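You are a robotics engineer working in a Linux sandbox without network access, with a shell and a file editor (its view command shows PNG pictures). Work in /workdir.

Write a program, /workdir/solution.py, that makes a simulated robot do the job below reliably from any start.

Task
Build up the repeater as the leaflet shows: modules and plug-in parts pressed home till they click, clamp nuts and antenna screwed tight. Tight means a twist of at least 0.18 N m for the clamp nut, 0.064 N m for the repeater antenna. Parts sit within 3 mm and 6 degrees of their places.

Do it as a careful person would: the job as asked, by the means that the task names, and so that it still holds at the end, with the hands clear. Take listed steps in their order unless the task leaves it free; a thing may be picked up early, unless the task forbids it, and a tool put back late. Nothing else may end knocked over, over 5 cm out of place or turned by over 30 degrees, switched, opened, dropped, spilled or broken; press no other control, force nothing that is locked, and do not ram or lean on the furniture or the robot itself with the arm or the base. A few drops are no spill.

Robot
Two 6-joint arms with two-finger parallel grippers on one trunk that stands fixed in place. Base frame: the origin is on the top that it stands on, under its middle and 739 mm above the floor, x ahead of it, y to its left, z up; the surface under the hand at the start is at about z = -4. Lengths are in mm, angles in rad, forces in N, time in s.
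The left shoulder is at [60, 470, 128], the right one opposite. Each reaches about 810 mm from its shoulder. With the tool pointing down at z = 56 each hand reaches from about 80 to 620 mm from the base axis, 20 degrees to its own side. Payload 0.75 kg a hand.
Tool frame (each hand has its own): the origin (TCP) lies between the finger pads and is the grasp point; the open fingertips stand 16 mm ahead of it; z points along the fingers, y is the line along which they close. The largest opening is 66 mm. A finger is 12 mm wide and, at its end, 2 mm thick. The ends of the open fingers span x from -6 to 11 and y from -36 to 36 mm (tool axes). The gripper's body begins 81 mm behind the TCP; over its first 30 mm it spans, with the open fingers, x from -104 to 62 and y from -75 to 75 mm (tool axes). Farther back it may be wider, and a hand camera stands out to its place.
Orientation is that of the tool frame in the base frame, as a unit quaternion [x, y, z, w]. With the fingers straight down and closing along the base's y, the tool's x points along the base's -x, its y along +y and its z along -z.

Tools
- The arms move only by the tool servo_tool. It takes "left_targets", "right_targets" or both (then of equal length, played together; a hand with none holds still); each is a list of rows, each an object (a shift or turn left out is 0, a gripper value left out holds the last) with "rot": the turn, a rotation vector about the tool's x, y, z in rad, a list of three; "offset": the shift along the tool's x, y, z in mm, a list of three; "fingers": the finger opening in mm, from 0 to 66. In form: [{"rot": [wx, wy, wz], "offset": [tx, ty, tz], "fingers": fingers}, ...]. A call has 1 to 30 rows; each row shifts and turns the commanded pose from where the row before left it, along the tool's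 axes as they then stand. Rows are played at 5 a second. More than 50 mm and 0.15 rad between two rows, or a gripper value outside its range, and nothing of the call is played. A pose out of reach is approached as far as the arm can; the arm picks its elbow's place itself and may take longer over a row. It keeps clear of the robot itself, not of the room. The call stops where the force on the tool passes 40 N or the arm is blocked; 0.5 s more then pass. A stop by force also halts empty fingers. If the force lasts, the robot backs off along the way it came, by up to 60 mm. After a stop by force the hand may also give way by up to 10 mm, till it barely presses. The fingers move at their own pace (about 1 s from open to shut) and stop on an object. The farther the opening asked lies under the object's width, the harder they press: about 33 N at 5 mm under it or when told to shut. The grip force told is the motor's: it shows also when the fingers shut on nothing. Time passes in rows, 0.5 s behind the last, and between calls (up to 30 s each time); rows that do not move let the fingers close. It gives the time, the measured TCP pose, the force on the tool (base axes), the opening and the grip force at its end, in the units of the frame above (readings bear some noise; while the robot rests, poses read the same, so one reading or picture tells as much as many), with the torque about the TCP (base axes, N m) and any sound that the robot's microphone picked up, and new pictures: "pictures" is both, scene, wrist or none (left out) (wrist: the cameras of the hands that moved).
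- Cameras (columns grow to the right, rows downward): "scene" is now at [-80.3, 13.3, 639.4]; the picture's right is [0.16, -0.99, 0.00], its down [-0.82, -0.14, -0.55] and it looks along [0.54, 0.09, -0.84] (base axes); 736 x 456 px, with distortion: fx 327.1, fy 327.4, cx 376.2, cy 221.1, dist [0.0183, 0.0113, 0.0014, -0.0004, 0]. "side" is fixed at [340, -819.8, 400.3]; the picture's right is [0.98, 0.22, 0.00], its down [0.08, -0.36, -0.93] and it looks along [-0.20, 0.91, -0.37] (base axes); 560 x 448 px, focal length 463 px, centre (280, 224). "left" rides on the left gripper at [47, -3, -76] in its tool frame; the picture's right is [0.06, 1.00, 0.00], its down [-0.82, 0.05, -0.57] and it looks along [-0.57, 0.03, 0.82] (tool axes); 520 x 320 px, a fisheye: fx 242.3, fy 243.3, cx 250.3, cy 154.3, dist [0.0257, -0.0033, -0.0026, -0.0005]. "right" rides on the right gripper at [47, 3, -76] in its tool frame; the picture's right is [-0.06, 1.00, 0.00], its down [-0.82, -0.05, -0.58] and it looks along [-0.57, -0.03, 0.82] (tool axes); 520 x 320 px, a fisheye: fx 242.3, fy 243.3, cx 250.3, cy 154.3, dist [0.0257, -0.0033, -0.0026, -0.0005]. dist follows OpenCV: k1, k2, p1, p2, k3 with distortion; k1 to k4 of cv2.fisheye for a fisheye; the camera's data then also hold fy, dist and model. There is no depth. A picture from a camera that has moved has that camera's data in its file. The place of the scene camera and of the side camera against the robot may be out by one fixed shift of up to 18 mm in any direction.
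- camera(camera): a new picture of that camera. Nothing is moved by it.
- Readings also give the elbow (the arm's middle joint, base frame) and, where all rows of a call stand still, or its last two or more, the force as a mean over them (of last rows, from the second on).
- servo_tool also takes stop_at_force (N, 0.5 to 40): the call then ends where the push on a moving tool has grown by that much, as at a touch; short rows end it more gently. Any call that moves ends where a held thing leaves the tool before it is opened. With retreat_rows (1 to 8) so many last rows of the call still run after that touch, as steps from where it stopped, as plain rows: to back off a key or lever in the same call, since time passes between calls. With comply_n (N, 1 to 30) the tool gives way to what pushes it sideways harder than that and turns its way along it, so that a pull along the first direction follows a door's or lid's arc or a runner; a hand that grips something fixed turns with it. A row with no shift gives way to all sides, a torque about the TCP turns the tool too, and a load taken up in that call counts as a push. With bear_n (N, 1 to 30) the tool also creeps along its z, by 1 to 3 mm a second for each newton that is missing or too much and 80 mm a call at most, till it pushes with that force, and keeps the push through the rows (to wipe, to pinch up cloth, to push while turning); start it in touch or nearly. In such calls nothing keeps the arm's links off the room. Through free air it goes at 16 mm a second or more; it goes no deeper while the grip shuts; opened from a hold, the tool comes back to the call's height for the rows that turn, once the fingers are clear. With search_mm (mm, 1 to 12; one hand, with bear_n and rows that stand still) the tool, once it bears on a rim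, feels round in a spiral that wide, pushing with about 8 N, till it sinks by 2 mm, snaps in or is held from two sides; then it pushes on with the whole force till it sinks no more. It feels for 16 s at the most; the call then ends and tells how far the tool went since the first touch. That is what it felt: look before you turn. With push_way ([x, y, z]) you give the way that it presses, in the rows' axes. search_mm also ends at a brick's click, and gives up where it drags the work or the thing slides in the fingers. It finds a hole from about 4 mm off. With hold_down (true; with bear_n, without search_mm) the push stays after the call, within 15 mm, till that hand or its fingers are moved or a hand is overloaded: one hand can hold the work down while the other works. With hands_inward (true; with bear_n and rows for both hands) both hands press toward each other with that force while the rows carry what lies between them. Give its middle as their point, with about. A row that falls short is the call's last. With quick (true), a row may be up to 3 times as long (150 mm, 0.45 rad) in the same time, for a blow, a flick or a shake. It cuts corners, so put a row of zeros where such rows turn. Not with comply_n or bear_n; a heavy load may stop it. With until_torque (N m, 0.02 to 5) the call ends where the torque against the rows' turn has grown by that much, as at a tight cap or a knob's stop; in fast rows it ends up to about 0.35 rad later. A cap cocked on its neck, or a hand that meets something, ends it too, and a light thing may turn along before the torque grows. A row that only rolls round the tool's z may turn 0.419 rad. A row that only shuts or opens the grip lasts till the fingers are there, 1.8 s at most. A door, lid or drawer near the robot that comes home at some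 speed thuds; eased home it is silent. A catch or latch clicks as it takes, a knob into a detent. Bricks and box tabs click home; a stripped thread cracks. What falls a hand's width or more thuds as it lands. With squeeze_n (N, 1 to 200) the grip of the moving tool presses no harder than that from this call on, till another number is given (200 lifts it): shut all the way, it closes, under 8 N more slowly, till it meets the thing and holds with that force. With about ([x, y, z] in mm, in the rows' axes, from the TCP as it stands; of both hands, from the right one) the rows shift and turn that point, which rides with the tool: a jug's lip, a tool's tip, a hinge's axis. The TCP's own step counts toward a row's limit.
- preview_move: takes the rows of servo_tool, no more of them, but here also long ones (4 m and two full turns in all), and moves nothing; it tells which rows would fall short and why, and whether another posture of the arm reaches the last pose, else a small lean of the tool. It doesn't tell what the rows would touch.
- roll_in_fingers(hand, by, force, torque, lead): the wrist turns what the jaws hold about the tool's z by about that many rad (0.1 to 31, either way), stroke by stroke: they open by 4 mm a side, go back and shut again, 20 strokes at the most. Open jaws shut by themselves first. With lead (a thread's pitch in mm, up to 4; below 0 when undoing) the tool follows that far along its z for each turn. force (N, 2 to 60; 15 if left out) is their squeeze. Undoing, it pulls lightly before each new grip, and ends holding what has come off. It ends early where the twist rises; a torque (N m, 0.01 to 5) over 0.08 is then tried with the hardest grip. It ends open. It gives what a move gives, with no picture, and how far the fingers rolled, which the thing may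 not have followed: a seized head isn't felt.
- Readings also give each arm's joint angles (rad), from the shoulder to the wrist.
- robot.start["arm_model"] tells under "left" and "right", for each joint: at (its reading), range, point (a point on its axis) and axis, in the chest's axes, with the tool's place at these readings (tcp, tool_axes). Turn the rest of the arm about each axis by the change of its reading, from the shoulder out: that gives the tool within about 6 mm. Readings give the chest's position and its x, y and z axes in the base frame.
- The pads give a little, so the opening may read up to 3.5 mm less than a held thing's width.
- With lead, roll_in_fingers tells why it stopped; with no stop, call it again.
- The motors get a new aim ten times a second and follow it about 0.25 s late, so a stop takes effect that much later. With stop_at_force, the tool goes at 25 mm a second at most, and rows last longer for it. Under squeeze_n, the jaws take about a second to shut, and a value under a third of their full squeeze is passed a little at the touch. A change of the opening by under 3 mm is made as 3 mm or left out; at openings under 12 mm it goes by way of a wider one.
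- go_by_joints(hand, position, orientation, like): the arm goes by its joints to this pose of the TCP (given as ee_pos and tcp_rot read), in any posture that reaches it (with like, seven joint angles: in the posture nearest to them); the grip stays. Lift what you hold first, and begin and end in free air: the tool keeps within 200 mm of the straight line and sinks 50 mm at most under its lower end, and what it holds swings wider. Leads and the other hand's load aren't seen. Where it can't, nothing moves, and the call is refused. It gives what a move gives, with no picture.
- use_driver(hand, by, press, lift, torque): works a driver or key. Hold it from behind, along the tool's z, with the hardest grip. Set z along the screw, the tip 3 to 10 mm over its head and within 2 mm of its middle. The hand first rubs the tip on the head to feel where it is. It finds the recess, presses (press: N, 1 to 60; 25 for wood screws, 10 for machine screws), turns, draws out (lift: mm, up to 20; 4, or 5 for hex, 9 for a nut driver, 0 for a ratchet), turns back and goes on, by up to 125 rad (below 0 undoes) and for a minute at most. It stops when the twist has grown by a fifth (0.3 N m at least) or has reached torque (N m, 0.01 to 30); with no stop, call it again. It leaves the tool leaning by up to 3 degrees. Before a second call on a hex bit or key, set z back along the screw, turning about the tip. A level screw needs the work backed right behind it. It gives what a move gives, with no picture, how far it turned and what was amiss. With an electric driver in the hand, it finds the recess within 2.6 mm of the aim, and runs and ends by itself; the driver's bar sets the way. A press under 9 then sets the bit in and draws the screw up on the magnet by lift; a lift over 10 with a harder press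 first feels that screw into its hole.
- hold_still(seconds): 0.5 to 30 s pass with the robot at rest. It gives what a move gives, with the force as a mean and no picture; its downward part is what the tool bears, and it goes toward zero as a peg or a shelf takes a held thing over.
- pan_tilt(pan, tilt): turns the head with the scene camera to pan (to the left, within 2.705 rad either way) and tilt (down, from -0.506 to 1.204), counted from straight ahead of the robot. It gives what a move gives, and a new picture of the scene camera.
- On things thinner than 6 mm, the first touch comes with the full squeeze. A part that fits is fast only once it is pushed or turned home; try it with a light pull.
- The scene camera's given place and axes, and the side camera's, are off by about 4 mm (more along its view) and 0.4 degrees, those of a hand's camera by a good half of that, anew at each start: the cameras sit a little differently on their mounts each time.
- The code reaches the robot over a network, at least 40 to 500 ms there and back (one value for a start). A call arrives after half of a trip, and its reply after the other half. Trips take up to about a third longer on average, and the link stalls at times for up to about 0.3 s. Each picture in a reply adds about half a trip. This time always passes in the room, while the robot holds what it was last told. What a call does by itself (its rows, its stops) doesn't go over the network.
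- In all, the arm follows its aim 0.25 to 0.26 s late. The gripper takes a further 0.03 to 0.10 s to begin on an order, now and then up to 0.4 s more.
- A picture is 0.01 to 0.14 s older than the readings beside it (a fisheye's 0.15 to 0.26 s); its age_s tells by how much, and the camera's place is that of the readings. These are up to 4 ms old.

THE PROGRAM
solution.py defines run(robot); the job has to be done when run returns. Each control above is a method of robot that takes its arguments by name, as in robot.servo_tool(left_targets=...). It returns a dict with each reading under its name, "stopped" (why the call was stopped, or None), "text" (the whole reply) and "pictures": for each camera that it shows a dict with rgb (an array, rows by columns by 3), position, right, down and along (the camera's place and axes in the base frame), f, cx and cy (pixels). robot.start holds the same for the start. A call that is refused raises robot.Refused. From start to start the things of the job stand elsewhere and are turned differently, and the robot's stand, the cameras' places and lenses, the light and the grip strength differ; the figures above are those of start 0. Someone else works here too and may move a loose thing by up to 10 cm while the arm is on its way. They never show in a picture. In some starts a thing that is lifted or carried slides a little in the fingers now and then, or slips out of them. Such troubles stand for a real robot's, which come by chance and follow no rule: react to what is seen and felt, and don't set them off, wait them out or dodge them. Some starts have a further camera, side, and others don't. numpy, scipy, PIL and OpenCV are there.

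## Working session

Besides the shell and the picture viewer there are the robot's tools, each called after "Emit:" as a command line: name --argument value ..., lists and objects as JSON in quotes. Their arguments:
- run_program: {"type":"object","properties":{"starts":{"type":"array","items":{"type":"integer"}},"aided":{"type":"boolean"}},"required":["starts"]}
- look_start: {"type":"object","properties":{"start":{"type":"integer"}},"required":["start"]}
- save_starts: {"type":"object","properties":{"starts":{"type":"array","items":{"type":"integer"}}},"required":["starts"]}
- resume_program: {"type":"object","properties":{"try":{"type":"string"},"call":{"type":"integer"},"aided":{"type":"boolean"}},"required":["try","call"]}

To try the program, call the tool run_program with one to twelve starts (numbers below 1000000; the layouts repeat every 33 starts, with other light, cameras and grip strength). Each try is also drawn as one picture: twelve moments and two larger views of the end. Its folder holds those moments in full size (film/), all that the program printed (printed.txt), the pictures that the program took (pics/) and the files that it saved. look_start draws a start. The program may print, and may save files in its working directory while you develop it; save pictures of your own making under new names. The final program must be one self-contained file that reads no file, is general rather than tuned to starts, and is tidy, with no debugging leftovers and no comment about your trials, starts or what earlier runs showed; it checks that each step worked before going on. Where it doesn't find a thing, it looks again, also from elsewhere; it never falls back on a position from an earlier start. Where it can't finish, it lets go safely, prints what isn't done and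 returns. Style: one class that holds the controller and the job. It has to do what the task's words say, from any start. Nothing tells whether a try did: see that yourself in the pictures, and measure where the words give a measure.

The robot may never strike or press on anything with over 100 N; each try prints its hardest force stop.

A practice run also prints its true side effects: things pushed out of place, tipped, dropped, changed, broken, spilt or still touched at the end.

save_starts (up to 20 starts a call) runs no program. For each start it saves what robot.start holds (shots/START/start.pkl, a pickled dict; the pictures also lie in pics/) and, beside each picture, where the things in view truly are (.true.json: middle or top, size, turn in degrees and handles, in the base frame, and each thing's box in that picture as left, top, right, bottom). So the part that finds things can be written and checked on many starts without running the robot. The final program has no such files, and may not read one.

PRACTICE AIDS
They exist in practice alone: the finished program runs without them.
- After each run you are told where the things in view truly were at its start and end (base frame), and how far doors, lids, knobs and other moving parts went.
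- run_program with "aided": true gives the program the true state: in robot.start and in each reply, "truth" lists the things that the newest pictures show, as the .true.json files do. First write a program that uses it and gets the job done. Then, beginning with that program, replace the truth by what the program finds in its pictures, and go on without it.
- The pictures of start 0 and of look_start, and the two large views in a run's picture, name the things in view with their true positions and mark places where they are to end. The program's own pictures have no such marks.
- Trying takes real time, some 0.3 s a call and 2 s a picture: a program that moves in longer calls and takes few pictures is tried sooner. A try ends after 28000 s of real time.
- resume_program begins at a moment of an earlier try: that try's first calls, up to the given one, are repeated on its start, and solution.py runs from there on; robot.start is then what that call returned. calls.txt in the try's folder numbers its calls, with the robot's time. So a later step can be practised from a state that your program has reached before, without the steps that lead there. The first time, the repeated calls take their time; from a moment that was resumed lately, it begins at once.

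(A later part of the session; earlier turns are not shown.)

```bash
cd /workdir && cat src/p8_handle.py
```

```text
    # ------------------------------------------------------------ handling

    def check_grip(self, hand):
        """Finds in the last picture how the held part sits in the fingers. A single unclear picture is passed over."""
        part, tool = self.held, self.tool(hand)
        view = make_view(self.reading["pictures"][hand])
        view.pose, view.leniency = tool @ nudged(self.mounts[hand], self.state[MOUNTS[hand]]), 0.5
        result, slid = find_grip(view, part, tool, self.grips, max(self.shares[-2:]))
        self.shares.append(result.share)
        if max(self.shares[-2:]) < 0.4 or self.opening(hand) < 3:
            raise RuntimeError("it is not seen in the fingers")
        if result.share >= 0.4:
            # The outline of the dark knob tells little of its distance.
            pose = plumbed(view, part, result.pose, tool @ self.grips[0]) if part.kind == "knob" else result.pose
            self.grip = inverse(tool) @ pose
            if slid:
                self.grips[1:] = *self.grips[1:][-1:], self.grip
        part.pose = tool @ self.grip

    def approach(self, part, hand, pose, opening):
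        """Takes the tool to a pose near the part, and finds the part anew from there."""
        self.travel(hand, joints_for(hand, pose), fingers=opening, pictures="wrist")
        view = self.last_view(hand)
        view.leniency = 0.4
        result = refit([view], part, part.pose, RESTING * 1.5, self.hiders(part))
        if result.found[0] < 0.5 * result.sought[0] - 3:
            raise RuntimeError("it is not where it was")
        if result.share > 0.5 and result.sought[0] > 10:
            part.pose = result.pose

    def pick(self, part, move):
        """Takes the part up. Grasps like this one count as a little worse from now on, so that a new attempt differs."""
        hand, grasps = move.hand, part.grasps
        alike = (grasps.poses[:, :3, 2] @ (part.twins @ move.grasp)[:, :3, 2].T).max(1) > 0.96
        grasps.costs = grasps.costs + 0.6 * (alike & (grasps.widths == move.width))
        self.approach(part, hand, part.pose @ move.grasp @ shift(z=-STANDOFF), OPEN)
        goal = part.pose @ move.grasp
        self.glide(hand, goal @ shift(z=-STANDOFF + 8), 3, fingers=min(move.width + PICK_GAPE, OPEN))
        self.trim(hand)
        self.glide(hand, goal, 6, 2)
        self.settle(hand)
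        self.fingers(hand, 0)
        part.misses = part.misses + 1 if self.opening(hand) < 3 else 0
        if part.misses > 1:
            part.ruled_out.append(place(part.pose, part.middle))
            part.pose = None
        if abs(self.opening(hand) - move.width + 1) > 4:
            raise RuntimeError("the fingers did not close on it")
        grip = inverse(self.tool(hand)) @ part.pose
        grip[1, 3] -= place(grip, move.grasp[:3, 3])[1]
        self.held, self.grip = part, grip @ inverse(move.twin)
        self.grips, self.shares = [self.grip], [0.72]
        self.glide(hand, shift(z=part.lift) @ goal, 8, 2, pictures="wrist")
        self.check_grip(hand)

    def let_go(self, hand, gape):
        """Opens the fingers by the gape and draws them back."""
        self.relax(hand, 1.0)
        part, self.held = self.held, None
        part.pose = self.tool(hand) @ self.grip
        self.fingers(hand, min(self.opening(hand) + gape + 1, OPEN))

    def put(self, part, hand, pose):
        self.travel(hand, joints_for(hand, shift(z=25) @ pose @ inverse(self.grip)), pictures="wrist")
        self.check_grip(hand)
        self.check_room(hand, pose)
        goal = pose @ inverse(self.grip)
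        self.glide(hand, shift(z=7) @ goal, 6)
        self.trim(hand)
        self.glide(hand, shift(z=-1.5) @ goal, 3)
        self.let_go(hand, PICK_GAPE)
        part.pose = pose
        self.glide(hand, goal @ shift(z=-STANDOFF), 8)

    def lay_down(self, part, hand):
        """Sets the held part on the table, as low as its grip allows."""
        rests = turn("y", np.pi + np.arange(-75, 76, 3) * DEG) @ self.grip
        rests[:, :3, 3] -= place(rests, part.middle)
        rests[:, 2, 3] -= place(rests, part.balls[:, :3])[..., 2].min(1)
        stops = self.stops_for(part, rests)
        joints = joints_for(hand, np.array([stops, shift(z=40) @ stops, stops @ inverse(self.grip) @ shift(z=-STANDOFF) @ self.grip])
                            @ inverse(self.grip))
        cost = (20 * place(stops, part.middle)[:, 2] / part.size.max() + 0.01 * rows_for(joints[0] - self.joints(hand))
                + 20 * np.maximum(0.2 - joint_room(joints).min(0), 0))
        order, bodies = np.argsort(cost), self.bodies(part)
        order = order[joint_room(joints[:, order]).min(0) > -0.05]
        for batch in np.array_split(order, len(order) // 100 + 1):
            good = batch[self.room_at(hand, joints[0, batch], min(self.opening(hand) + PICK_GAPE, OPEN), bodies) > -0.5]
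            if len(good):
                return self.put(part, hand, stops[good[0]])
        raise RuntimeError("there is no room to set it down")

    def drag(self, part):
        """Drags a part that can't be gripped into the open, with the fingertips on its top."""
        touch, planned = self.plan_drag(part), part.pose
        hand, push = touch.hand, 15 if part.size.max() > 100 else 6
        self.approach(part, hand, shift(z=30) @ touch.pose, touch.width)
        start = shift(*place(part.pose, part.middle)[:2] - place(planned, part.middle)[:2]) @ touch.pose
        self.glide(hand, shift(z=12) @ start, 4)
        self.trim(hand)
        self.glide(hand, shift(z=3) @ start, 3)
        self.glide(hand, start, 2, 3, push=push)
        self.glide(hand, shift(*touch.way) @ start, 4, 2, push=push)
        if self.lag(hand)[2] > -4:
            part.pose = shift(*(touch.way + self.lag(hand)[:3])[:2]) @ part.pose
        self.glide(hand, shift(*touch.way + 30 * EZ) @ start, 8)

    def find_seat(self, part, hand):
        """The part's seat, as the last picture shows it from where the hand is reckoned to be."""
        view = self.last_view(hand)
        self.register(view)
        seat = self.camera_of(view, self.state) @ inverse(view.pose) @ self.chassis() @ part.seat
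        if self.held:
            self.check_grip(hand)
        hosts = [host for host in self.parts[:4] if host.seated and part.kind in PLUGS
                 and abs(host.seat[0, 3] - part.seat[0, 3]) < 30]
        if hosts:
            spread = [0.8, 0.8, 0.4, 0.003, 0.003, 0.006]
            found = [refit([view], host, seat @ inverse(part.seat) @ host.seat, spread, self.hiders(host)).pose
                     @ inverse(host.seat) @ part.seat for host in hosts]
            seat = nudged(seat, np.mean([difference(pose, seat) for pose in found], 0))
        return seat

    def landing(self, part, hand, rim):
        """By the last picture: the seat, where the held part is from it, how high it stands and whether it is in."""
        seat = self.find_seat(part, hand)
        tool = inverse(seat) @ self.tool(hand)
        miss = step_of(tool @ self.grip)
        height = miss[2] + abs(miss[[4, 3]]) @ part.size[:2] / 2
        off = norm(miss[:2])
        if part.kind in TORQUES:
            entered = off < 2.6 and -3 < miss[2] - part.proud < (1.8 if part.kind == "nut" else 5.5 - 1.5 * off)
        else:
            entered = off < 5 and height < (rim - 6.7 if part.kind == "knob" else max(rim - 3.2, part.proud + 2.3))
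        return Record(seat=seat, miss=miss[:3], height=height, entered=entered)

    def hover(self, part, hand):
        """Brings the held part over its seat, and gives that."""
        seat = self.chassis() @ part.seat
        self.check_room(hand, shift(z=part.lift - 15) @ seat)
        self.travel(hand, joints_for(hand, shift(z=part.lift) @ seat @ inverse(self.grip)), pictures="wrist")
        seat = self.find_seat(part, hand)
        self.check_room(hand, shift(z=part.depth + 5) @ seat)
        self.glide(hand, shift(z=part.depth + 11) @ seat @ inverse(self.grip), 8, 2, pictures="wrist")
        self.trim(hand)
        return self.find_seat(part, hand)

    def check_room(self, hand, pose):
        """Makes sure that the hand can bring the held part, as that sits in the fingers now, to a pose."""
        tool = pose @ inverse(self.grip)
        room = clearance(balls_at(tool, np.r_[HAND_BALLS, finger_balls(self.opening(hand))]), self.bodies())
        if room < -2.5 or joint_room(joints_for(hand, tool)) < -0.08:
            raise RuntimeError("it has slid too far in the fingers")

    def check_hold(self, part, hand, seat):
        """Makes sure that the part is held well enough to be seated."""
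        self.check_room(hand, seat @ shift(z=part.proud))
        if clearance(np.r_[FINGER_TIP - 2 * EZ, 0][None], [(part.model, self.grip)]) > 0:
            raise RuntimeError("it hangs by its edge")

    def insert(self, part, hand):
        """Lowers the held part into its seat. Where it lands on the rim, the next likeliest place is tried."""
        seat, rim, (dip, push) = self.hover(part, hand), part.depth, LANDINGS[part.kind]
        offsets, bias = np.stack(np.mgrid[-7:7.1:0.25, -7:7.1:0.25], -1), np.zeros(2)
        chances = (3 + norm(offsets) ** 2 / 2 + 0.6 * (offsets @ self.grip[1, :2]) ** 2) ** -2
        for _ in range(14):
            self.check_hold(part, hand, seat)
            aim = offsets.reshape(-1, 2)[ndimage.gaussian_filter(chances, 3).argmax()]
            above, near, down = seat @ shift(*aim - bias, rim + np.array([4, 3 - dip, -dip])) @ inverse(self.grip)
            self.glide(hand, above, 2)
            if part.kind == "knob":
                self.feel(hand)
            else:
                lower = shift(z=-np.clip(self.lag(hand)[2] - 1, 0, 7))
                self.glide(hand, lower @ near, 1.2)
                self.glide(hand, lower @ down, 1, 2, push=push, pictures="wrist")
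            bias += 0.6 * np.clip(self.lag(hand)[:3] @ seat[:3, :2] - bias, -2.5, 2.5)
            landing = self.landing(part, hand, rim)
            if landing.entered and part.kind in PLUGS:
                self.push_home(hand, shift(z=-max(landing.miss[2], 2)) @ self.tool(hand), 13, 31)
                if not self.clicked:
                    self.relax(hand, 6, pictures="wrist")
                    landing = self.landing(part, hand, rim)
            # The tall key would tip over if it were let go before it clicks.
            if self.clicked or (landing.entered and (part.kind != "key" or landing.miss[2] < 2.5)):
                break
            seat, rim = landing.seat, min(max(landing.height, rim + 0.2), part.depth + (0 if part.kind == "module" else 3))
            chances *= 1 - 0.85 * np.exp(-(norm(offsets - landing.miss[:2]) / 1.1) ** 4)
            chances *= 1 - 0.3 * np.exp(-norm(offsets - aim) ** 2)
            self.relax(hand)
            self.glide(hand, shift(z=8) @ self.tool(hand), 3)
        else:
            raise RuntimeError("it does not go in")
        if part.kind not in PLUGS:
            self.sink(part, hand, landing.seat @ shift(*landing.miss[:2], part.proud) @ inverse(self.grip))
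        self.let_go(hand, SEAT_GAPE + 1)
        self.check_seat(part, hand)

    def sink(self, part, hand, pose):
        """Lowers a part that has entered its seat till it rests there, as it should at this tool pose."""
        # The ends of the dark antenna are hard to see, so it is felt whether it stands on something.
        probe = 7 * (part.kind == "antenna")
        self.glide(hand, shift(z=-probe) @ pose, 1.5, 2, push=6 if part.kind == "module" else 2)
        height = (self.tool(hand) - pose)[2, 3]
        if height > 7 or (probe and height < -probe / 2):
            raise RuntimeError("it does not come to rest in its seat")

    def feel(self, hand):
        """Lowers the held part lightly, and feels round till it sinks."""
        self.command("servo_tool", **{f"{hand}_targets": [{}] * 3}, bear_n=4, search_mm=3.5,
                     push_way=(-self.tool(hand)[2, :3]).tolist())
        self.take_aim(hand)
        self.relax(hand, 5, pictures="wrist")

    def push_home(self, hand, pose, push, hardest):
        """Pushes down toward a tool pose, harder whenever it stalls, till there is a click; gives the height left."""
        height, limit = (self.tool(hand) - pose)[2, 3], min(hardest, 32)
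        while not self.clicked and height > -4 and push < hardest and norm(self.reading[f"{hand}_contact_force"]) < limit:
            self.glide(hand, shift(z=max(height - 2, 0)) @ pose, 2, 3, push=push)
            height, before = (self.tool(hand) - pose)[2, 3], height
            push += 5 if before - height < 1.5 else 2
        return height

    def check_seat(self, part, hand):
        """Draws the open hand back, and looks whether the part stands in its seat."""
        self.glide(hand, leaned(hand, self.tool(hand) @ shift(z=-STANDOFF)), 6, 2, pictures="wrist")
        view = self.last_view(hand)
        view.leniency = 0.5
        self.register(view)
        sway = 1.5 + part.tilt * 6
        result = refit([view], part, part.pose, np.array([sway, sway, 3, part.tilt / 2, part.tilt / 2, 0.02]), self.hiders(part), 3)
        part.pose = result.pose
        if not self.clicked and not (result.share > 0.45 and self.in_seat(part)):
            raise RuntimeError("it does not stand in its seat")

    def in_seat(self, part):
        """Whether the part stands in its seat, if not yet home."""
        pose = max(inverse(self.chassis() @ part.seat) @ part.pose @ part.twins, key=lambda pose: pose[0, 0])
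        foot, turned = place(pose, (part.top - part.size[2]) * EZ), step_of(pose)[3:]
        return norm(foot[:2]) < 4.5 and -5 < pose[2, 3] < part.proud + 5 and norm(turned[:2]) < part.tilt and abs(turned[2]) < 0.25

    def press(self, part):
        """Presses a part that stands in its seat home with the shut fingertips."""
        seat = self.chassis() @ part.seat
        touch = self.plan_touch(part, seat, place(seat, min(part.top, 60) * EZ))
        if touch is None:
            raise RuntimeError("no hand can press it")
        self.travel(touch.hand, joints_for(touch.hand, shift(z=30) @ touch.pose), fingers=0)
        self.glide(touch.hand, shift(z=part.proud + 1) @ touch.pose, 3)
        height = self.push_home(touch.hand, touch.pose, 6, 50)
        self.glide(touch.hand, shift(z=30) @ touch.pose, 8)
        if not self.clicked and not -4 < height < 1:
            raise RuntimeError("it does not click")

    def roll(self, hand, angle, **options):
        """Turns the tool about its own axis."""
        count = int(abs(angle) / 0.41) + 1
        self.aims[hand], self.goals[hand] = self.aims[hand] @ turn("z", angle), self.goals[hand] + (0, 0, 0, 0, 0, angle)
        self.command("servo_tool", **{f"{hand}_targets": [{"rot": [0, 0, angle / count]}] * count}, **options)

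    def stroke(self, part, hand, pose, angle, push=0.0, **options):
        """Grips a part at a tool pose, turns it and goes back open; gives whether its twist ended the turn."""
        start = joints_for(hand, leaned(hand, pose))
        self.relax(hand, goal=start)
        self.fingers(hand, 0)
        if abs(self.opening(hand) - part.grasps.widths[0]) > 3:
            raise RuntimeError("the fingers did not close on it")
        if push:
            self.relax(hand, push, self.goals[hand])
        self.roll(hand, angle, **options)
        stop = self.reading["stopped"]
        if push and not stop:
            self.relax(hand, goal=self.goals[hand])
        self.fingers(hand, part.size[0] + PICK_GAPE)
        if stop and "torque" not in stop:
            raise RuntimeError(stop)
        if stop:
            self.take_aim(hand)
        self.roll(hand, start[5] - self.goals[hand][5])
        return bool(stop)

    def screw(self, part):
        """Runs a part down its thread and tightens it."""
        hold = shift(z=max(part.top - 24, 3.5) + FINGER_TIP[2]) @ turn("y", np.pi)
        seat, torque = self.chassis() @ part.seat, TORQUES[part.kind]
        hand = min(HANDS, key=lambda hand: norm(seat[:3, 3] - SHOULDERS[hand]))
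        start = turn("z", joints_for(hand, seat @ hold)[5] + STROKE / 2) @ shift(z=np.clip((part.pose - seat)[2, 3], 0, part.proud))
        above = leaned(hand, seat @ start @ hold @ shift(z=-STANDOFF))
        self.travel(hand, joints_for(hand, above), fingers=part.size[0] + PICK_GAPE, pictures="wrist")
        seat = self.find_seat(part, hand)
        part.pose = seat @ start
        self.glide(hand, leaned(hand, part.pose @ hold), 6, 2)
        self.settle(hand)
        for count in range(14):
            grasp = part.pose @ hold @ shift(-part.size[0] / 10)
            if (self.stroke(part, hand, part.pose @ hold, STROKE, 3.0 * (count == 0), until_torque=0.6 * torque)
                    and any(self.stroke(part, hand, grasp, 1.0, until_torque=1.05 * torque) for _ in range(4))):
                break
            part.pose[2, 3] = max(part.pose[2, 3] - PITCH * STROKE / (2 * np.pi), seat[2, 3])
        else:
            raise RuntimeError("it does not get tight")
        # A stop turns the hand back a little, so the last strokes go on till the pads slip.
        for _ in range(3):
            self.stroke(part, hand, grasp, 0.6)
        reckoned = part.pose[2, 3]
        self.check_seat(part, hand)
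        if min(reckoned, part.pose[2, 3]) > seat[2, 3] + 3.4:
            raise RuntimeError("it is tight before it is down")
```

```bash
cd /workdir && cat src/p9_job.py
```

```text
    # ------------------------------------------------------------ the whole job

    def back_off(self):
        """After a mishap: frees the busy hand, and sets down what it holds."""
        hand, part = self.busy, self.held
        if hand is None:
            return
        self.relax(hand)
        if part and self.opening(hand) < 3:
            part.pose, self.held = self.tool(hand) @ self.grip, None
            middle = place(part.pose, part.middle)
            part.pose[:3, 3] += on_top(middle[None], self.supports(part))[0] + 10 * EZ - middle
        elif part and self.clicked:
            self.let_go(hand, 0)
        close = self.room_at(hand, self.joints(hand), self.opening(hand), self.bodies()) < 10
        if self.held:
            if close:
                self.glide(hand, leaned(hand, shift(z=part.lift - 10) @ self.tool(hand)), 6)
            self.lay_down(part, hand)
        elif close:
            self.fingers(hand, min(self.opening(hand) + 4, OPEN))
            self.glide(hand, leaned(hand, self.tool(hand) @ shift(z=-STANDOFF)), 6)

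    def uncover(self, part):
        """Sets loose parts that lie on this one, or on its trace, aside; gives whether there were any."""
        moved = False
        for other in self.parts:
            pose = part.trace if part.pose is None else part.pose
            if other is part or other.seated or other.pose is None or pose is None:
                continue
            if part.pose is None and np.median(other.size) < 0.7 * np.median(part.size):
                continue
            if (clearance(balls_at(other.pose, other.balls), [(part.model, pose)]) < 12
                    and self.inspect(other, []) and (part.pose is None or lies_on(other, part))):
                move = self.plan(other, aside=True)
                if move:
                    self.pick(other, move)
                    self.put(other, move.hand, move.stop)
                    moved = True
        return moved

    def fetch(self, part):
        """Takes the part up so that it can be seated, if need be by way of the table; gives the hand."""
        for _ in range(7):
            move = self.plan(part)
            if move is None:
                self.drag(part)
                self.locate(part)
                continue
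            self.pick(part, move)
            if move.stop is None:
                return move.hand
            self.put(part, move.hand, move.stop)
        raise RuntimeError("no grasp leads to its place")

    def install(self, part):
        """Takes a part from wherever it is to its seat and makes it fast."""
        if not self.clicked:
            self.uncover(part)
            self.locate(part)
            if self.uncover(part):
                self.locate(part)
            if not self.in_seat(part):
                self.insert(part, self.fetch(part))
        if part.kind in TORQUES:
            self.screw(part)
        elif part.kind != "bar" and not self.clicked:
            self.press(part)
        part.pose, part.seated, self.clicked = self.chassis() @ part.seat, True, False

    def attempt(self, what, step, *arguments):
        """Does a step, and anew after each mishap; gives whether it got done."""
        for count in range(ATTEMPTS):
            try:
                if count:
                    self.back_off()
                step(*arguments)
                return True
            except (RuntimeError, ValueError, IndexError, cv2.error, self.robot.Refused) as trouble:
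                print(f"{what}, attempt {count + 1}: {trouble}")
        return False

    def withdraw(self):
        self.back_off()
        self.park()

    def build(self):
        """Fits the parts in the leaflet's order, as far as it gets, and takes the hands away."""
        self.find_mounts()
        if self.attempt("looking round", self.take_stock):
            for part in self.parts:
                if not self.attempt(part.name, self.install, part):
                    break
        if not self.attempt("withdrawing", self.withdraw):
            print("Not done: taking the hands away.")
        undone = [part.name for part in self.parts if not part.seated]
        print(f"Not done: {', '.join(undone)}." if undone else "The repeater is built up.")


def run(robot):
    RepeaterJob(robot).build()
```

```bash
cd /workdir && cat src/p6_class.py
```

```text
# ---------------------------------------------------------------- the job

# What the pictures calibrate: the joints' zeros, the cameras' mounts and the places of bench, chassis and tray.
ZEROS = {"left": slice(0, 6), "right": slice(6, 12)}
MOUNTS = {"left": slice(12, 18), "right": slice(18, 24)}
BENCH_PLACE, CHASSIS_PLACE, TRAY_PLACE = slice(24, 28), slice(28, 31), slice(31, 34)
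FIRST_DOUBT = np.r_[[0.012, 0.012, 0.012, 0.035, 0.035, 0.035] * 2, [2, 2, 2, 0.004, 0.004, 0.004] * 2,
                    12, 12, 6, 0.04, 7, 7, 0.03, 0.1, 0.1, 0.001]
DRIFT = np.r_[[0.0003] * 12, [0.03, 0.03, 0.03, 0.0001, 0.0001, 0.0001] * 2,
              0.02, 0.02, 0.02, 0, 0.15, 0.15, 0.001, 0.1, 0.1, 0.0005]
SHOVE = np.array([12, 12, 0.06])
OPEN, PICK_GAPE, SEAT_GAPE = 66.0, 12.0, 3.0
REGRASP, ATTEMPTS = 4.0, 8
LEVER = np.array([1, 1, 1, 150, 150, 150])
# How far below the rim of its seat a part is aimed as it lands, and with what push.
LANDINGS = {**dict.fromkeys(PLUGS, (6, 7)), "module": (6, 1), "bar": (6, 1), "nut": (2, 1), "antenna": (7, 2)}
TORQUES, PITCH, STROKE = {"nut": 0.18, "antenna": 0.064}, 1.0, 5.3
# Points of the bench that each hand looks at in a survey, and its bearing in degrees.
OUTLOOKS = {"right": [(330, -150, 0), (150, 30, 180), (300, 160, 120), (390, 240, 40), (420, 10, 90)],
            "left": [(60, -150, 0), (20, 80, 180), (-60, 0, -90), (-150, -140, -90), (-280, 80, -60), (-450, 0, 0)]}


class RepeaterJob:
    """Drives the robot and builds the repeater."""

    def __init__(self, robot):
        self.robot, self.reading = robot, robot.start
        self.state, self.doubt = np.zeros(len(FIRST_DOUBT)), np.diag(FIRST_DOUBT ** 2)
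        self.aims = dict.fromkeys(HANDS)
        self.senses = {hand: np.zeros(6) for hand in HANDS}
        self.push, self.clicked, self.jolted = 0.0, False, set()
        self.goals, self.mounts, self.dice = {}, {}, np.random.default_rng(0)
        self.parts, self.pads = kit(), []
        self.held = self.grip = self.busy = None
        self.grips, self.shares = [], []

    # ------------------------------------------------------------ where things are

    def read_pose(self, hand):
        return pose_of(self.reading[f"{hand}_ee_pos"], Rotation.from_quat(self.reading[f"{hand}_tcp_rot"]).as_matrix())

    def joints(self, hand):
        return joints_for(hand, self.read_pose(hand)) + self.state[ZEROS[hand]]

    def tool(self, hand):
        return tool_at(hand, self.joints(hand))

    def opening(self, hand):
        return self.reading[f"{hand}_grip_width"]

    def bench(self, state=None):
        x, y, z, yaw = (self.state if state is None else state)[BENCH_PLACE]
        return shift(x, y, z) @ turn("z", yaw)

    def chassis(self, state=None):
        x, y, yaw = (self.state if state is None else state)[CHASSIS_PLACE]
        return self.bench(state) @ shift(x, y) @ turn("z", yaw)

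    def tray(self, state=None):
        x, y, yaw = (self.state if state is None else state)[TRAY_PLACE]
        return self.bench(state) @ shift(*TRAY_AT + (x, y, 0)) @ turn("z", yaw) @ shift(*-TRAY_AT)

    def bodies(self, without=None):
        """Everything that stands in the way, as (model, pose) pairs."""
        bench = self.bench()
        fixed = [(TABLE, bench), (TRAY, self.tray()), (ROOM, bench), (OTHER_KIT, bench), (CHASSIS, self.chassis()),
                 (LEAFLET, bench @ LEAFLET_AT), (STAND, np.eye(4)), *ARM_BASES, *self.pads]
        return fixed + [(part.model, part.pose) for part in self.parts
                        if part.pose is not None and part is not without and part is not self.held]

    def hiders(self, without=None):
        """What may hide things from a camera, as (model, pose) pairs."""
        return [(CHASSIS, self.chassis()), (TRAY, self.tray()), (TABLE, shift(z=-3) @ self.bench()),
                *((shape, shift(z=-3) @ pose) for shape, pose in self.pads)] + [
            (part.model, part.pose) for part in self.parts if part.pose is not None and part is not without]

    def own_room(self, hand, joints, width):
        """How much nearer to the arm's base the robot, which goes by its readings, would let the hand come."""
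        tools = tool_at(hand, joints - self.state[ZEROS[hand]])
        return clearance(balls_at(tools, np.r_[HAND_BALLS, finger_balls(width)]), ARM_BASES, 40.0) - 10

    def room_at(self, hand, joints, width, bodies):
        """How much room the arm has at each of these joint angles; less than none where it would pick another posture."""
        _, fore, tool = arm_frames(hand, joints)
        balls = [balls_at(tool, np.r_[HAND_BALLS, finger_balls(width)]), balls_at(fore, FOREARM_BALLS)]
        if self.held:
            balls.append(balls_at(tool @ self.grip, self.held.balls))
        room = np.minimum(clearance(np.concatenate(balls, -2), bodies), self.own_room(hand, joints, width))
        return np.where(abs(joints_for(hand, tool) - joints).max(-1) < 0.01, room, -99)

    # ------------------------------------------------------------ moving

    def play(self, hand, path, fingers=None, push=0.0, **options):
        """Moves along true joint angles, one row each, and ends pushing down with about this force."""
        if self.aims[hand] is None:
            self.take_aim(hand)
        rows = []
        for goal, self.push in zip(path, np.linspace(self.push, push, len(path) + 1)[1:]):
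            self.senses[hand] = np.clip(self.senses[hand] + (goal - self.goals[hand]) / 0.0007, -1, 1)
            self.goals[hand] = goal
            for pose in between(self.aims[hand], self.aim_for(hand, goal), 49, 0.148):
                step = step_of(inverse(self.aims[hand]) @ pose)
                if norm(step[:3]) < 0.6 and norm(step[3:]) < 0.006:
                    rows.append({})
                else:
                    rows.append({"offset": step[:3].tolist(), "rot": step[3:].tolist()})
                    self.aims[hand] = pose
        if fingers is not None:
            rows[0]["fingers"] = float(fingers)
        chunks = np.array_split(rows, (len(rows) + 29) // 30)
        for chunk in chunks:
            extra = options if chunk is chunks[-1] else {**options, "pictures": "none"}
            self.command("servo_tool", **{f"{hand}_targets": list(chunk)}, **extra)
            if self.reading["stopped"]:
                raise RuntimeError(self.reading["stopped"])
            if "out of reach" in self.reading["text"]:
                self.jolted.add(hand)
                if norm(self.lag(hand) * LEVER) > 10 + push:
                    self.take_aim(hand)
                    raise RuntimeError("out of reach")

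    def command(self, control, **arguments):
        """Calls a control and keeps its reply. After a stop the commanded poses are the measured ones."""
        self.reading = getattr(self.robot, control)(**arguments)
        self.clicked |= any("heard" in line and ("snap" in line or "click" in line)
                            for line in self.reading["text"].splitlines())
        if self.reading["stopped"]:
            self.push, self.jolted = 0.0, set(HANDS)
            for hand in HANDS:
                self.aims[hand], self.goals[hand] = self.read_pose(hand), self.joints(hand)

    def aim_for(self, hand, goal):
        """The pose to command so that the joints, with their sag and friction, come to the goal."""
        sag = sag_of(hand, goal, self.push)
        trail = (FRICTION + FRICTION_SHARE * abs(sag)) * self.senses[hand]
        return tool_at(hand, goal - self.state[ZEROS[hand]] - sag + trail)

    def take_aim(self, hand):
        """Sets the commanded pose, from which rows count, to a known one."""
        self.goals[hand], self.senses[hand] = self.joints(hand), np.zeros(6)
        aim = self.aims[hand] = self.aim_for(hand, self.goals[hand])
        self.jolted.discard(hand)
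        self.command("go_by_joints", hand=hand, position=aim[:3, 3].tolist(), like=list(self.reading[f"{hand}_joint angles"]),
                     orientation=Rotation.from_matrix(aim[:3, :3]).as_quat().tolist())

    def lag(self, hand):
        """The step from the tool's goal to where it is."""
        return difference(self.tool(hand), tool_at(hand, self.goals[hand]))

    def trim(self, hand):
        """Learns from where a move through free air ended."""
        lag = self.lag(hand)
        self.aims[hand] = nudged(self.aims[hand], lag * np.clip(norm(lag * LEVER) / 7, 0.3, 0.9))
        if norm(lag * LEVER) > 9:
            self.jolted.add(hand)

    def settle(self, hand):
        """Brings the tool nearer to its goal, from a little above it, if it has come to rest off it."""
        goal = tool_at(hand, self.goals[hand])
        for _ in range(2):
            if 2.5 < norm(self.lag(hand)[:3]) < 10:
                self.glide(hand, shift(z=8 + max(self.lag(hand)[2], 0)) @ goal, 2, 2)
                self.trim(hand)
                self.glide(hand, goal, 1.5, 2)
        if norm(self.lag(hand)[:3]) > 5:
            raise RuntimeError("the fingers are blocked")

    def route(self, hand, goal):
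        """The shortest free path of joint angles to the goal, by way of some postures around the straight one."""
        if joint_room(goal) < -0.1:
            raise RuntimeError("out of reach")
        ends, bodies, width = np.array([self.joints(hand), goal]), self.bodies(), self.opening(hand)
        tools = tool_at(hand, ends)
        ends = joints_for(hand, tools)
        rooms = self.room_at(hand, ends, width, bodies)

        def free(start, end):
            dense = np.linspace(start, end, 2 * len(joint_path(start, end)) + 1)
            away = norm(tool_at(hand, dense)[:, None, :3, 3] - tools[:, :3, 3])
            return (self.room_at(hand, dense, width, bodies) >= np.minimum((rooms - 1.5 + 0.15 * away).min(1), 15)).all()

        scatter = self.dice.random((3, 150, 6))
        near = ends[0] + scatter[0] * (goal - ends[0]) + scatter[1] - 0.5 + scatter[2, :, :1] * (0, -0.7, 0, 0, 0, 0)
        near = np.vstack([joints_for(hand, shift(z=z) @ tools) for z in (40, 90, 160)] + [PARKED, near])
        near = np.clip(near, JOINTS_LOW, JOINTS_HIGH)
        stops = np.r_[ends, near[self.room_at(hand, near, width, bodies) > 8]]
        lengths, tested = rows_for(stops[:, None] - stops) + 3, set()
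        for _ in range(400):
            before, way = csgraph.dijkstra(lengths, indices=1, return_predecessors=True)[1], [0]
            if before[0] < 0:
                break
            while way[-1] != 1:
                way.append(before[way[-1]])
            legs = list(zip(way, way[1:]))
            blocked = [(a, b) for a, b in legs if (a, b) not in tested and not free(stops[a], stops[b])]
            if not blocked:
                return np.vstack([[*joint_path(stops[a], stops[b]), stops[b]] for a, b in legs])
            tested.update(legs)
            for a, b in blocked:
                lengths[a, b] = lengths[b, a] = 0
        raise RuntimeError("no free way for the arm")

    def travel(self, hand, goal, **options):
        """Takes a hand to these joint angles, after the other one has made room."""
        if self.busy != hand:
            self.park()
        self.busy = hand
        if hand in self.jolted:
            self.take_aim(hand)
        self.play(hand, [*self.route(hand, goal), goal], **options)
        self.trim(hand)

    def glide(self, hand, pose, stride=12, rests=0, **options):
        """Moves the tool straight to a pose, by the stride in each row."""
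        path = joints_for(hand, between(tool_at(hand, self.goals[hand]), pose, stride))
        if joint_room(path).min() < -0.1:
            raise RuntimeError("out of reach")
        self.play(hand, [*path] + [path[-1]] * rests, **options)

    def relax(self, hand, push=0.0, goal=None, **options):
        """Lets the arm rest without strain where it is, or at joint angles nearby."""
        self.goals[hand], self.senses[hand] = self.joints(hand) if goal is None else goal, np.zeros(6)
        self.play(hand, [self.goals[hand]] * 2, push=push, **options)

    def fingers(self, hand, width, **options):
        self.command("servo_tool", **{f"{hand}_targets": [{"fingers": float(width)}, {}]}, **options)

    # ------------------------------------------------------------ seeing

    def camera_of(self, view, state, jitter=np.zeros(6)):
        """The true pose of a view's camera by a calibration."""
        if view.hand is None:
            return nudged(view.given, jitter)
        tool = tool_at(view.hand, view.joints + state[ZEROS[view.hand]] + jitter)
        return tool @ nudged(self.mounts[view.hand], state[MOUNTS[view.hand]])

    def last_view(self, camera):
        """The view of the last reply, with the robot's own parts marked as not clear."""
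        view = make_view(self.reading["pictures"][camera])
        view.hand, view.given = camera if camera in HANDS else None, view.pose
        if view.hand:
            view.joints = joints_for(camera, self.read_pose(camera))
            view.pose = self.camera_of(view, self.state)
            if self.held:
                self.held.pose = self.tool(camera) @ self.grip
            corners = place(inverse(view.pose) @ self.tool(camera), finger_corners(self.opening(camera), FINGER[:, 0]))
            cover(view, np.concatenate([corners[:, 1:], corners[:, :-1]], 2).reshape(-1, 8, 3), 3)
        return view

    def register(self, view, tries=3):
        """Finds the view's true pose by the chassis and the tray, and learns from it."""
        size = len(self.state)
        self.doubt = self.doubt + np.diag(DRIFT ** 2)
        jitter = (0.0008 + 0.08 * stretch(view.joints), 0.0008) if view.hand else (7, 0.007)
        root = np.diag(np.r_[np.zeros(size), np.repeat(jitter, 3)])
        root[:size, :size] = np.linalg.cholesky(self.doubt)
        hiders = self.hiders()
        modules = [(part, self.hiders(part)) for part in self.parts if part.seated and part.kind == "module"]

        def sights_at(x):
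            state = self.state + x[:size]
            camera, chassis = self.camera_of(view, state, x[size:]), self.chassis(state)
            return [sight_of(view, CHASSIS, chassis, camera, hiders[1:]),
                    sight_of(view, TRAY, self.tray(state), camera, hiders[:1] + hiders[2:]),
                    *(sight_of(view, part.model, chassis @ part.seat, camera, others) for part, others in modules)]

        result = fit(sights_at, root, tries)
        for own, sights in ((CHASSIS_PLACE, np.arange(len(modules) + 2) != 1), (TRAY_PLACE, [1])):
            if view.hand and result.found[sights].sum() < 0.5 * result.sought[sights].sum() - 5:
                shoved = fit(sights_at, np.c_[root, np.eye(len(root))[:, own] * SHOVE], tries)
                result = shoved if shoved.share > result.share + 0.1 else result
        good = result.share > 0.55 and result.found.sum() > 40
        if good:
            self.state, self.doubt = self.state + result.x[:size], result.cov[:size, :size]
            view.pose = self.camera_of(view, self.state, result.x[size:])
            for part in self.parts:
                part.pose = self.chassis() @ part.seat if part.seated else part.pose
        return good

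    def find_mounts(self):
        """Finds where each hand's camera sits by the fingers in its first picture."""
        for hand in HANDS:
            view = make_view(self.reading["pictures"][hand])
            self.mounts[hand] = inverse(self.read_pose(hand)) @ view.pose
            fingers, own = fingers_model(self.opening(hand)), MOUNTS[hand]
            result, mount = max(((fit(lambda x: [sight_of(view, fingers, np.eye(4), nudged(mount, x))], FIRST_DOUBT[own], 4), mount)
                                 for mount in self.mounts[hand] @ shift(z=np.arange(-9, 13, 3))),
                                key=lambda pair: pair[0].share - 0.004 * pair[0].strain ** 2)
            if result.share > 0.6:
                self.mounts[hand], self.state[own], self.doubt[own, own] = mount, result.x, result.cov

    def find_bench(self, view):
        """Finds the dark chassis beside the light tray."""
        x, y = np.meshgrid(np.arange(-160, 441, 4), np.arange(-120, 121, 4))
        pattern = np.float32((abs(x - TRAY_AT[0]) < 120) & (abs(y - TRAY_AT[1]) < 105)) - 0.4 * ((abs(x) < 135) & (abs(y) < 75))
        xs, ys, guesses = np.arange(-700, 900, 4), np.arange(0, 760, 4), []
        for yaw in np.arange(-120, -59, 3) * DEG:
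            frame = shift(z=20) @ turn("z", yaw)
            scores = cv2.matchTemplate(plan_of(view, frame, xs, ys)[0].mean(2), np.float32(pattern), cv2.TM_CCOEFF_NORMED)
            guesses += [(scores[j, i], *place(frame, at(xs[i] + 160, ys[j] + 120, -25)), yaw)
                        for j, i in np.argwhere(scores == ndimage.maximum_filter(scores, 15))]
        for _, *self.state[BENCH_PLACE] in sorted(guesses, reverse=True)[:25]:
            if self.register(view, 6):
                return True
        self.state[BENCH_PLACE] = 0
        return False

    def park(self):
        """Takes the arms out of the way."""
        for hand in HANDS:
            if hand not in self.goals:
                start = self.joints(hand)
                raised = start - (0, 0.2, 0, 0, 0, 0)
                self.play(hand, np.r_[joint_path(start, raised), joint_path(raised, PARKED)], fingers=OPEN)
        if self.busy:
            self.travel(self.busy, PARKED, fingers=OPEN)
            self.busy = None

    def look_at(self, hands, point, distance, side=EZ, bearing=None, without=None):
        """Takes a picture of a point, from as near to the given side as an arm can; None if none can."""
        yaw, pitch, roll, farther = (a.ravel() for a in np.meshgrid(
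            np.arange(0, 360, 20) * DEG, np.arange(-72, 49, 12) * DEG, (-0.4, 0, 0.4), (0, 40, 90)))
        gaze, reach = at(-np.sin(20 * DEG), 0, np.cos(20 * DEG)), distance + farther
        poses = shift(*point) @ turn("z", yaw) @ turn("y", np.pi - pitch) @ turn("x", roll)
        sides = -poses[:, :3, :3] @ gaze
        poses = poses @ shift(*-(HAND_CAMERA + np.outer(reach, gaze)).T)
        cost = 8 * norm(sides - unit(side)) + abs(roll) + 0.04 * farther + (0 if bearing is None else abs(wrap(yaw - bearing)))
        options, bodies = [], self.bodies()
        for hand in hands:
            joints = joints_for(hand, poses)
            costs = (cost + 0.3 * abs(joints - self.joints(hand)).sum(1) + 12 * stretch(joints)
                     + 0.01 * norm(point - SHOULDERS[hand]))
            order = [k for k in np.argsort(costs) if joint_room(joints[k]) > 0]
            for batch in np.array_split(order, len(order) // 60 + 1) if order else ():
                rays = point + sides[batch, None] * np.linspace(15, reach[batch], 20).T[..., None]
                good = batch[(self.room_at(hand, joints[batch], OPEN, bodies) > 18)
                             & (clearance(np.concatenate([rays, 0 * rays[..., :1]], -1), self.bodies(without)) > 2)]
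                if len(good):
                    options.append((costs[good[0]], hand, joints[good[0]]))
                    break
        if not options:
            return None
        _, hand, joints = min(options)
        self.travel(hand, joints, fingers=OPEN, pictures="wrist")
        view = self.last_view(hand)
        self.register(view)
        return view
```

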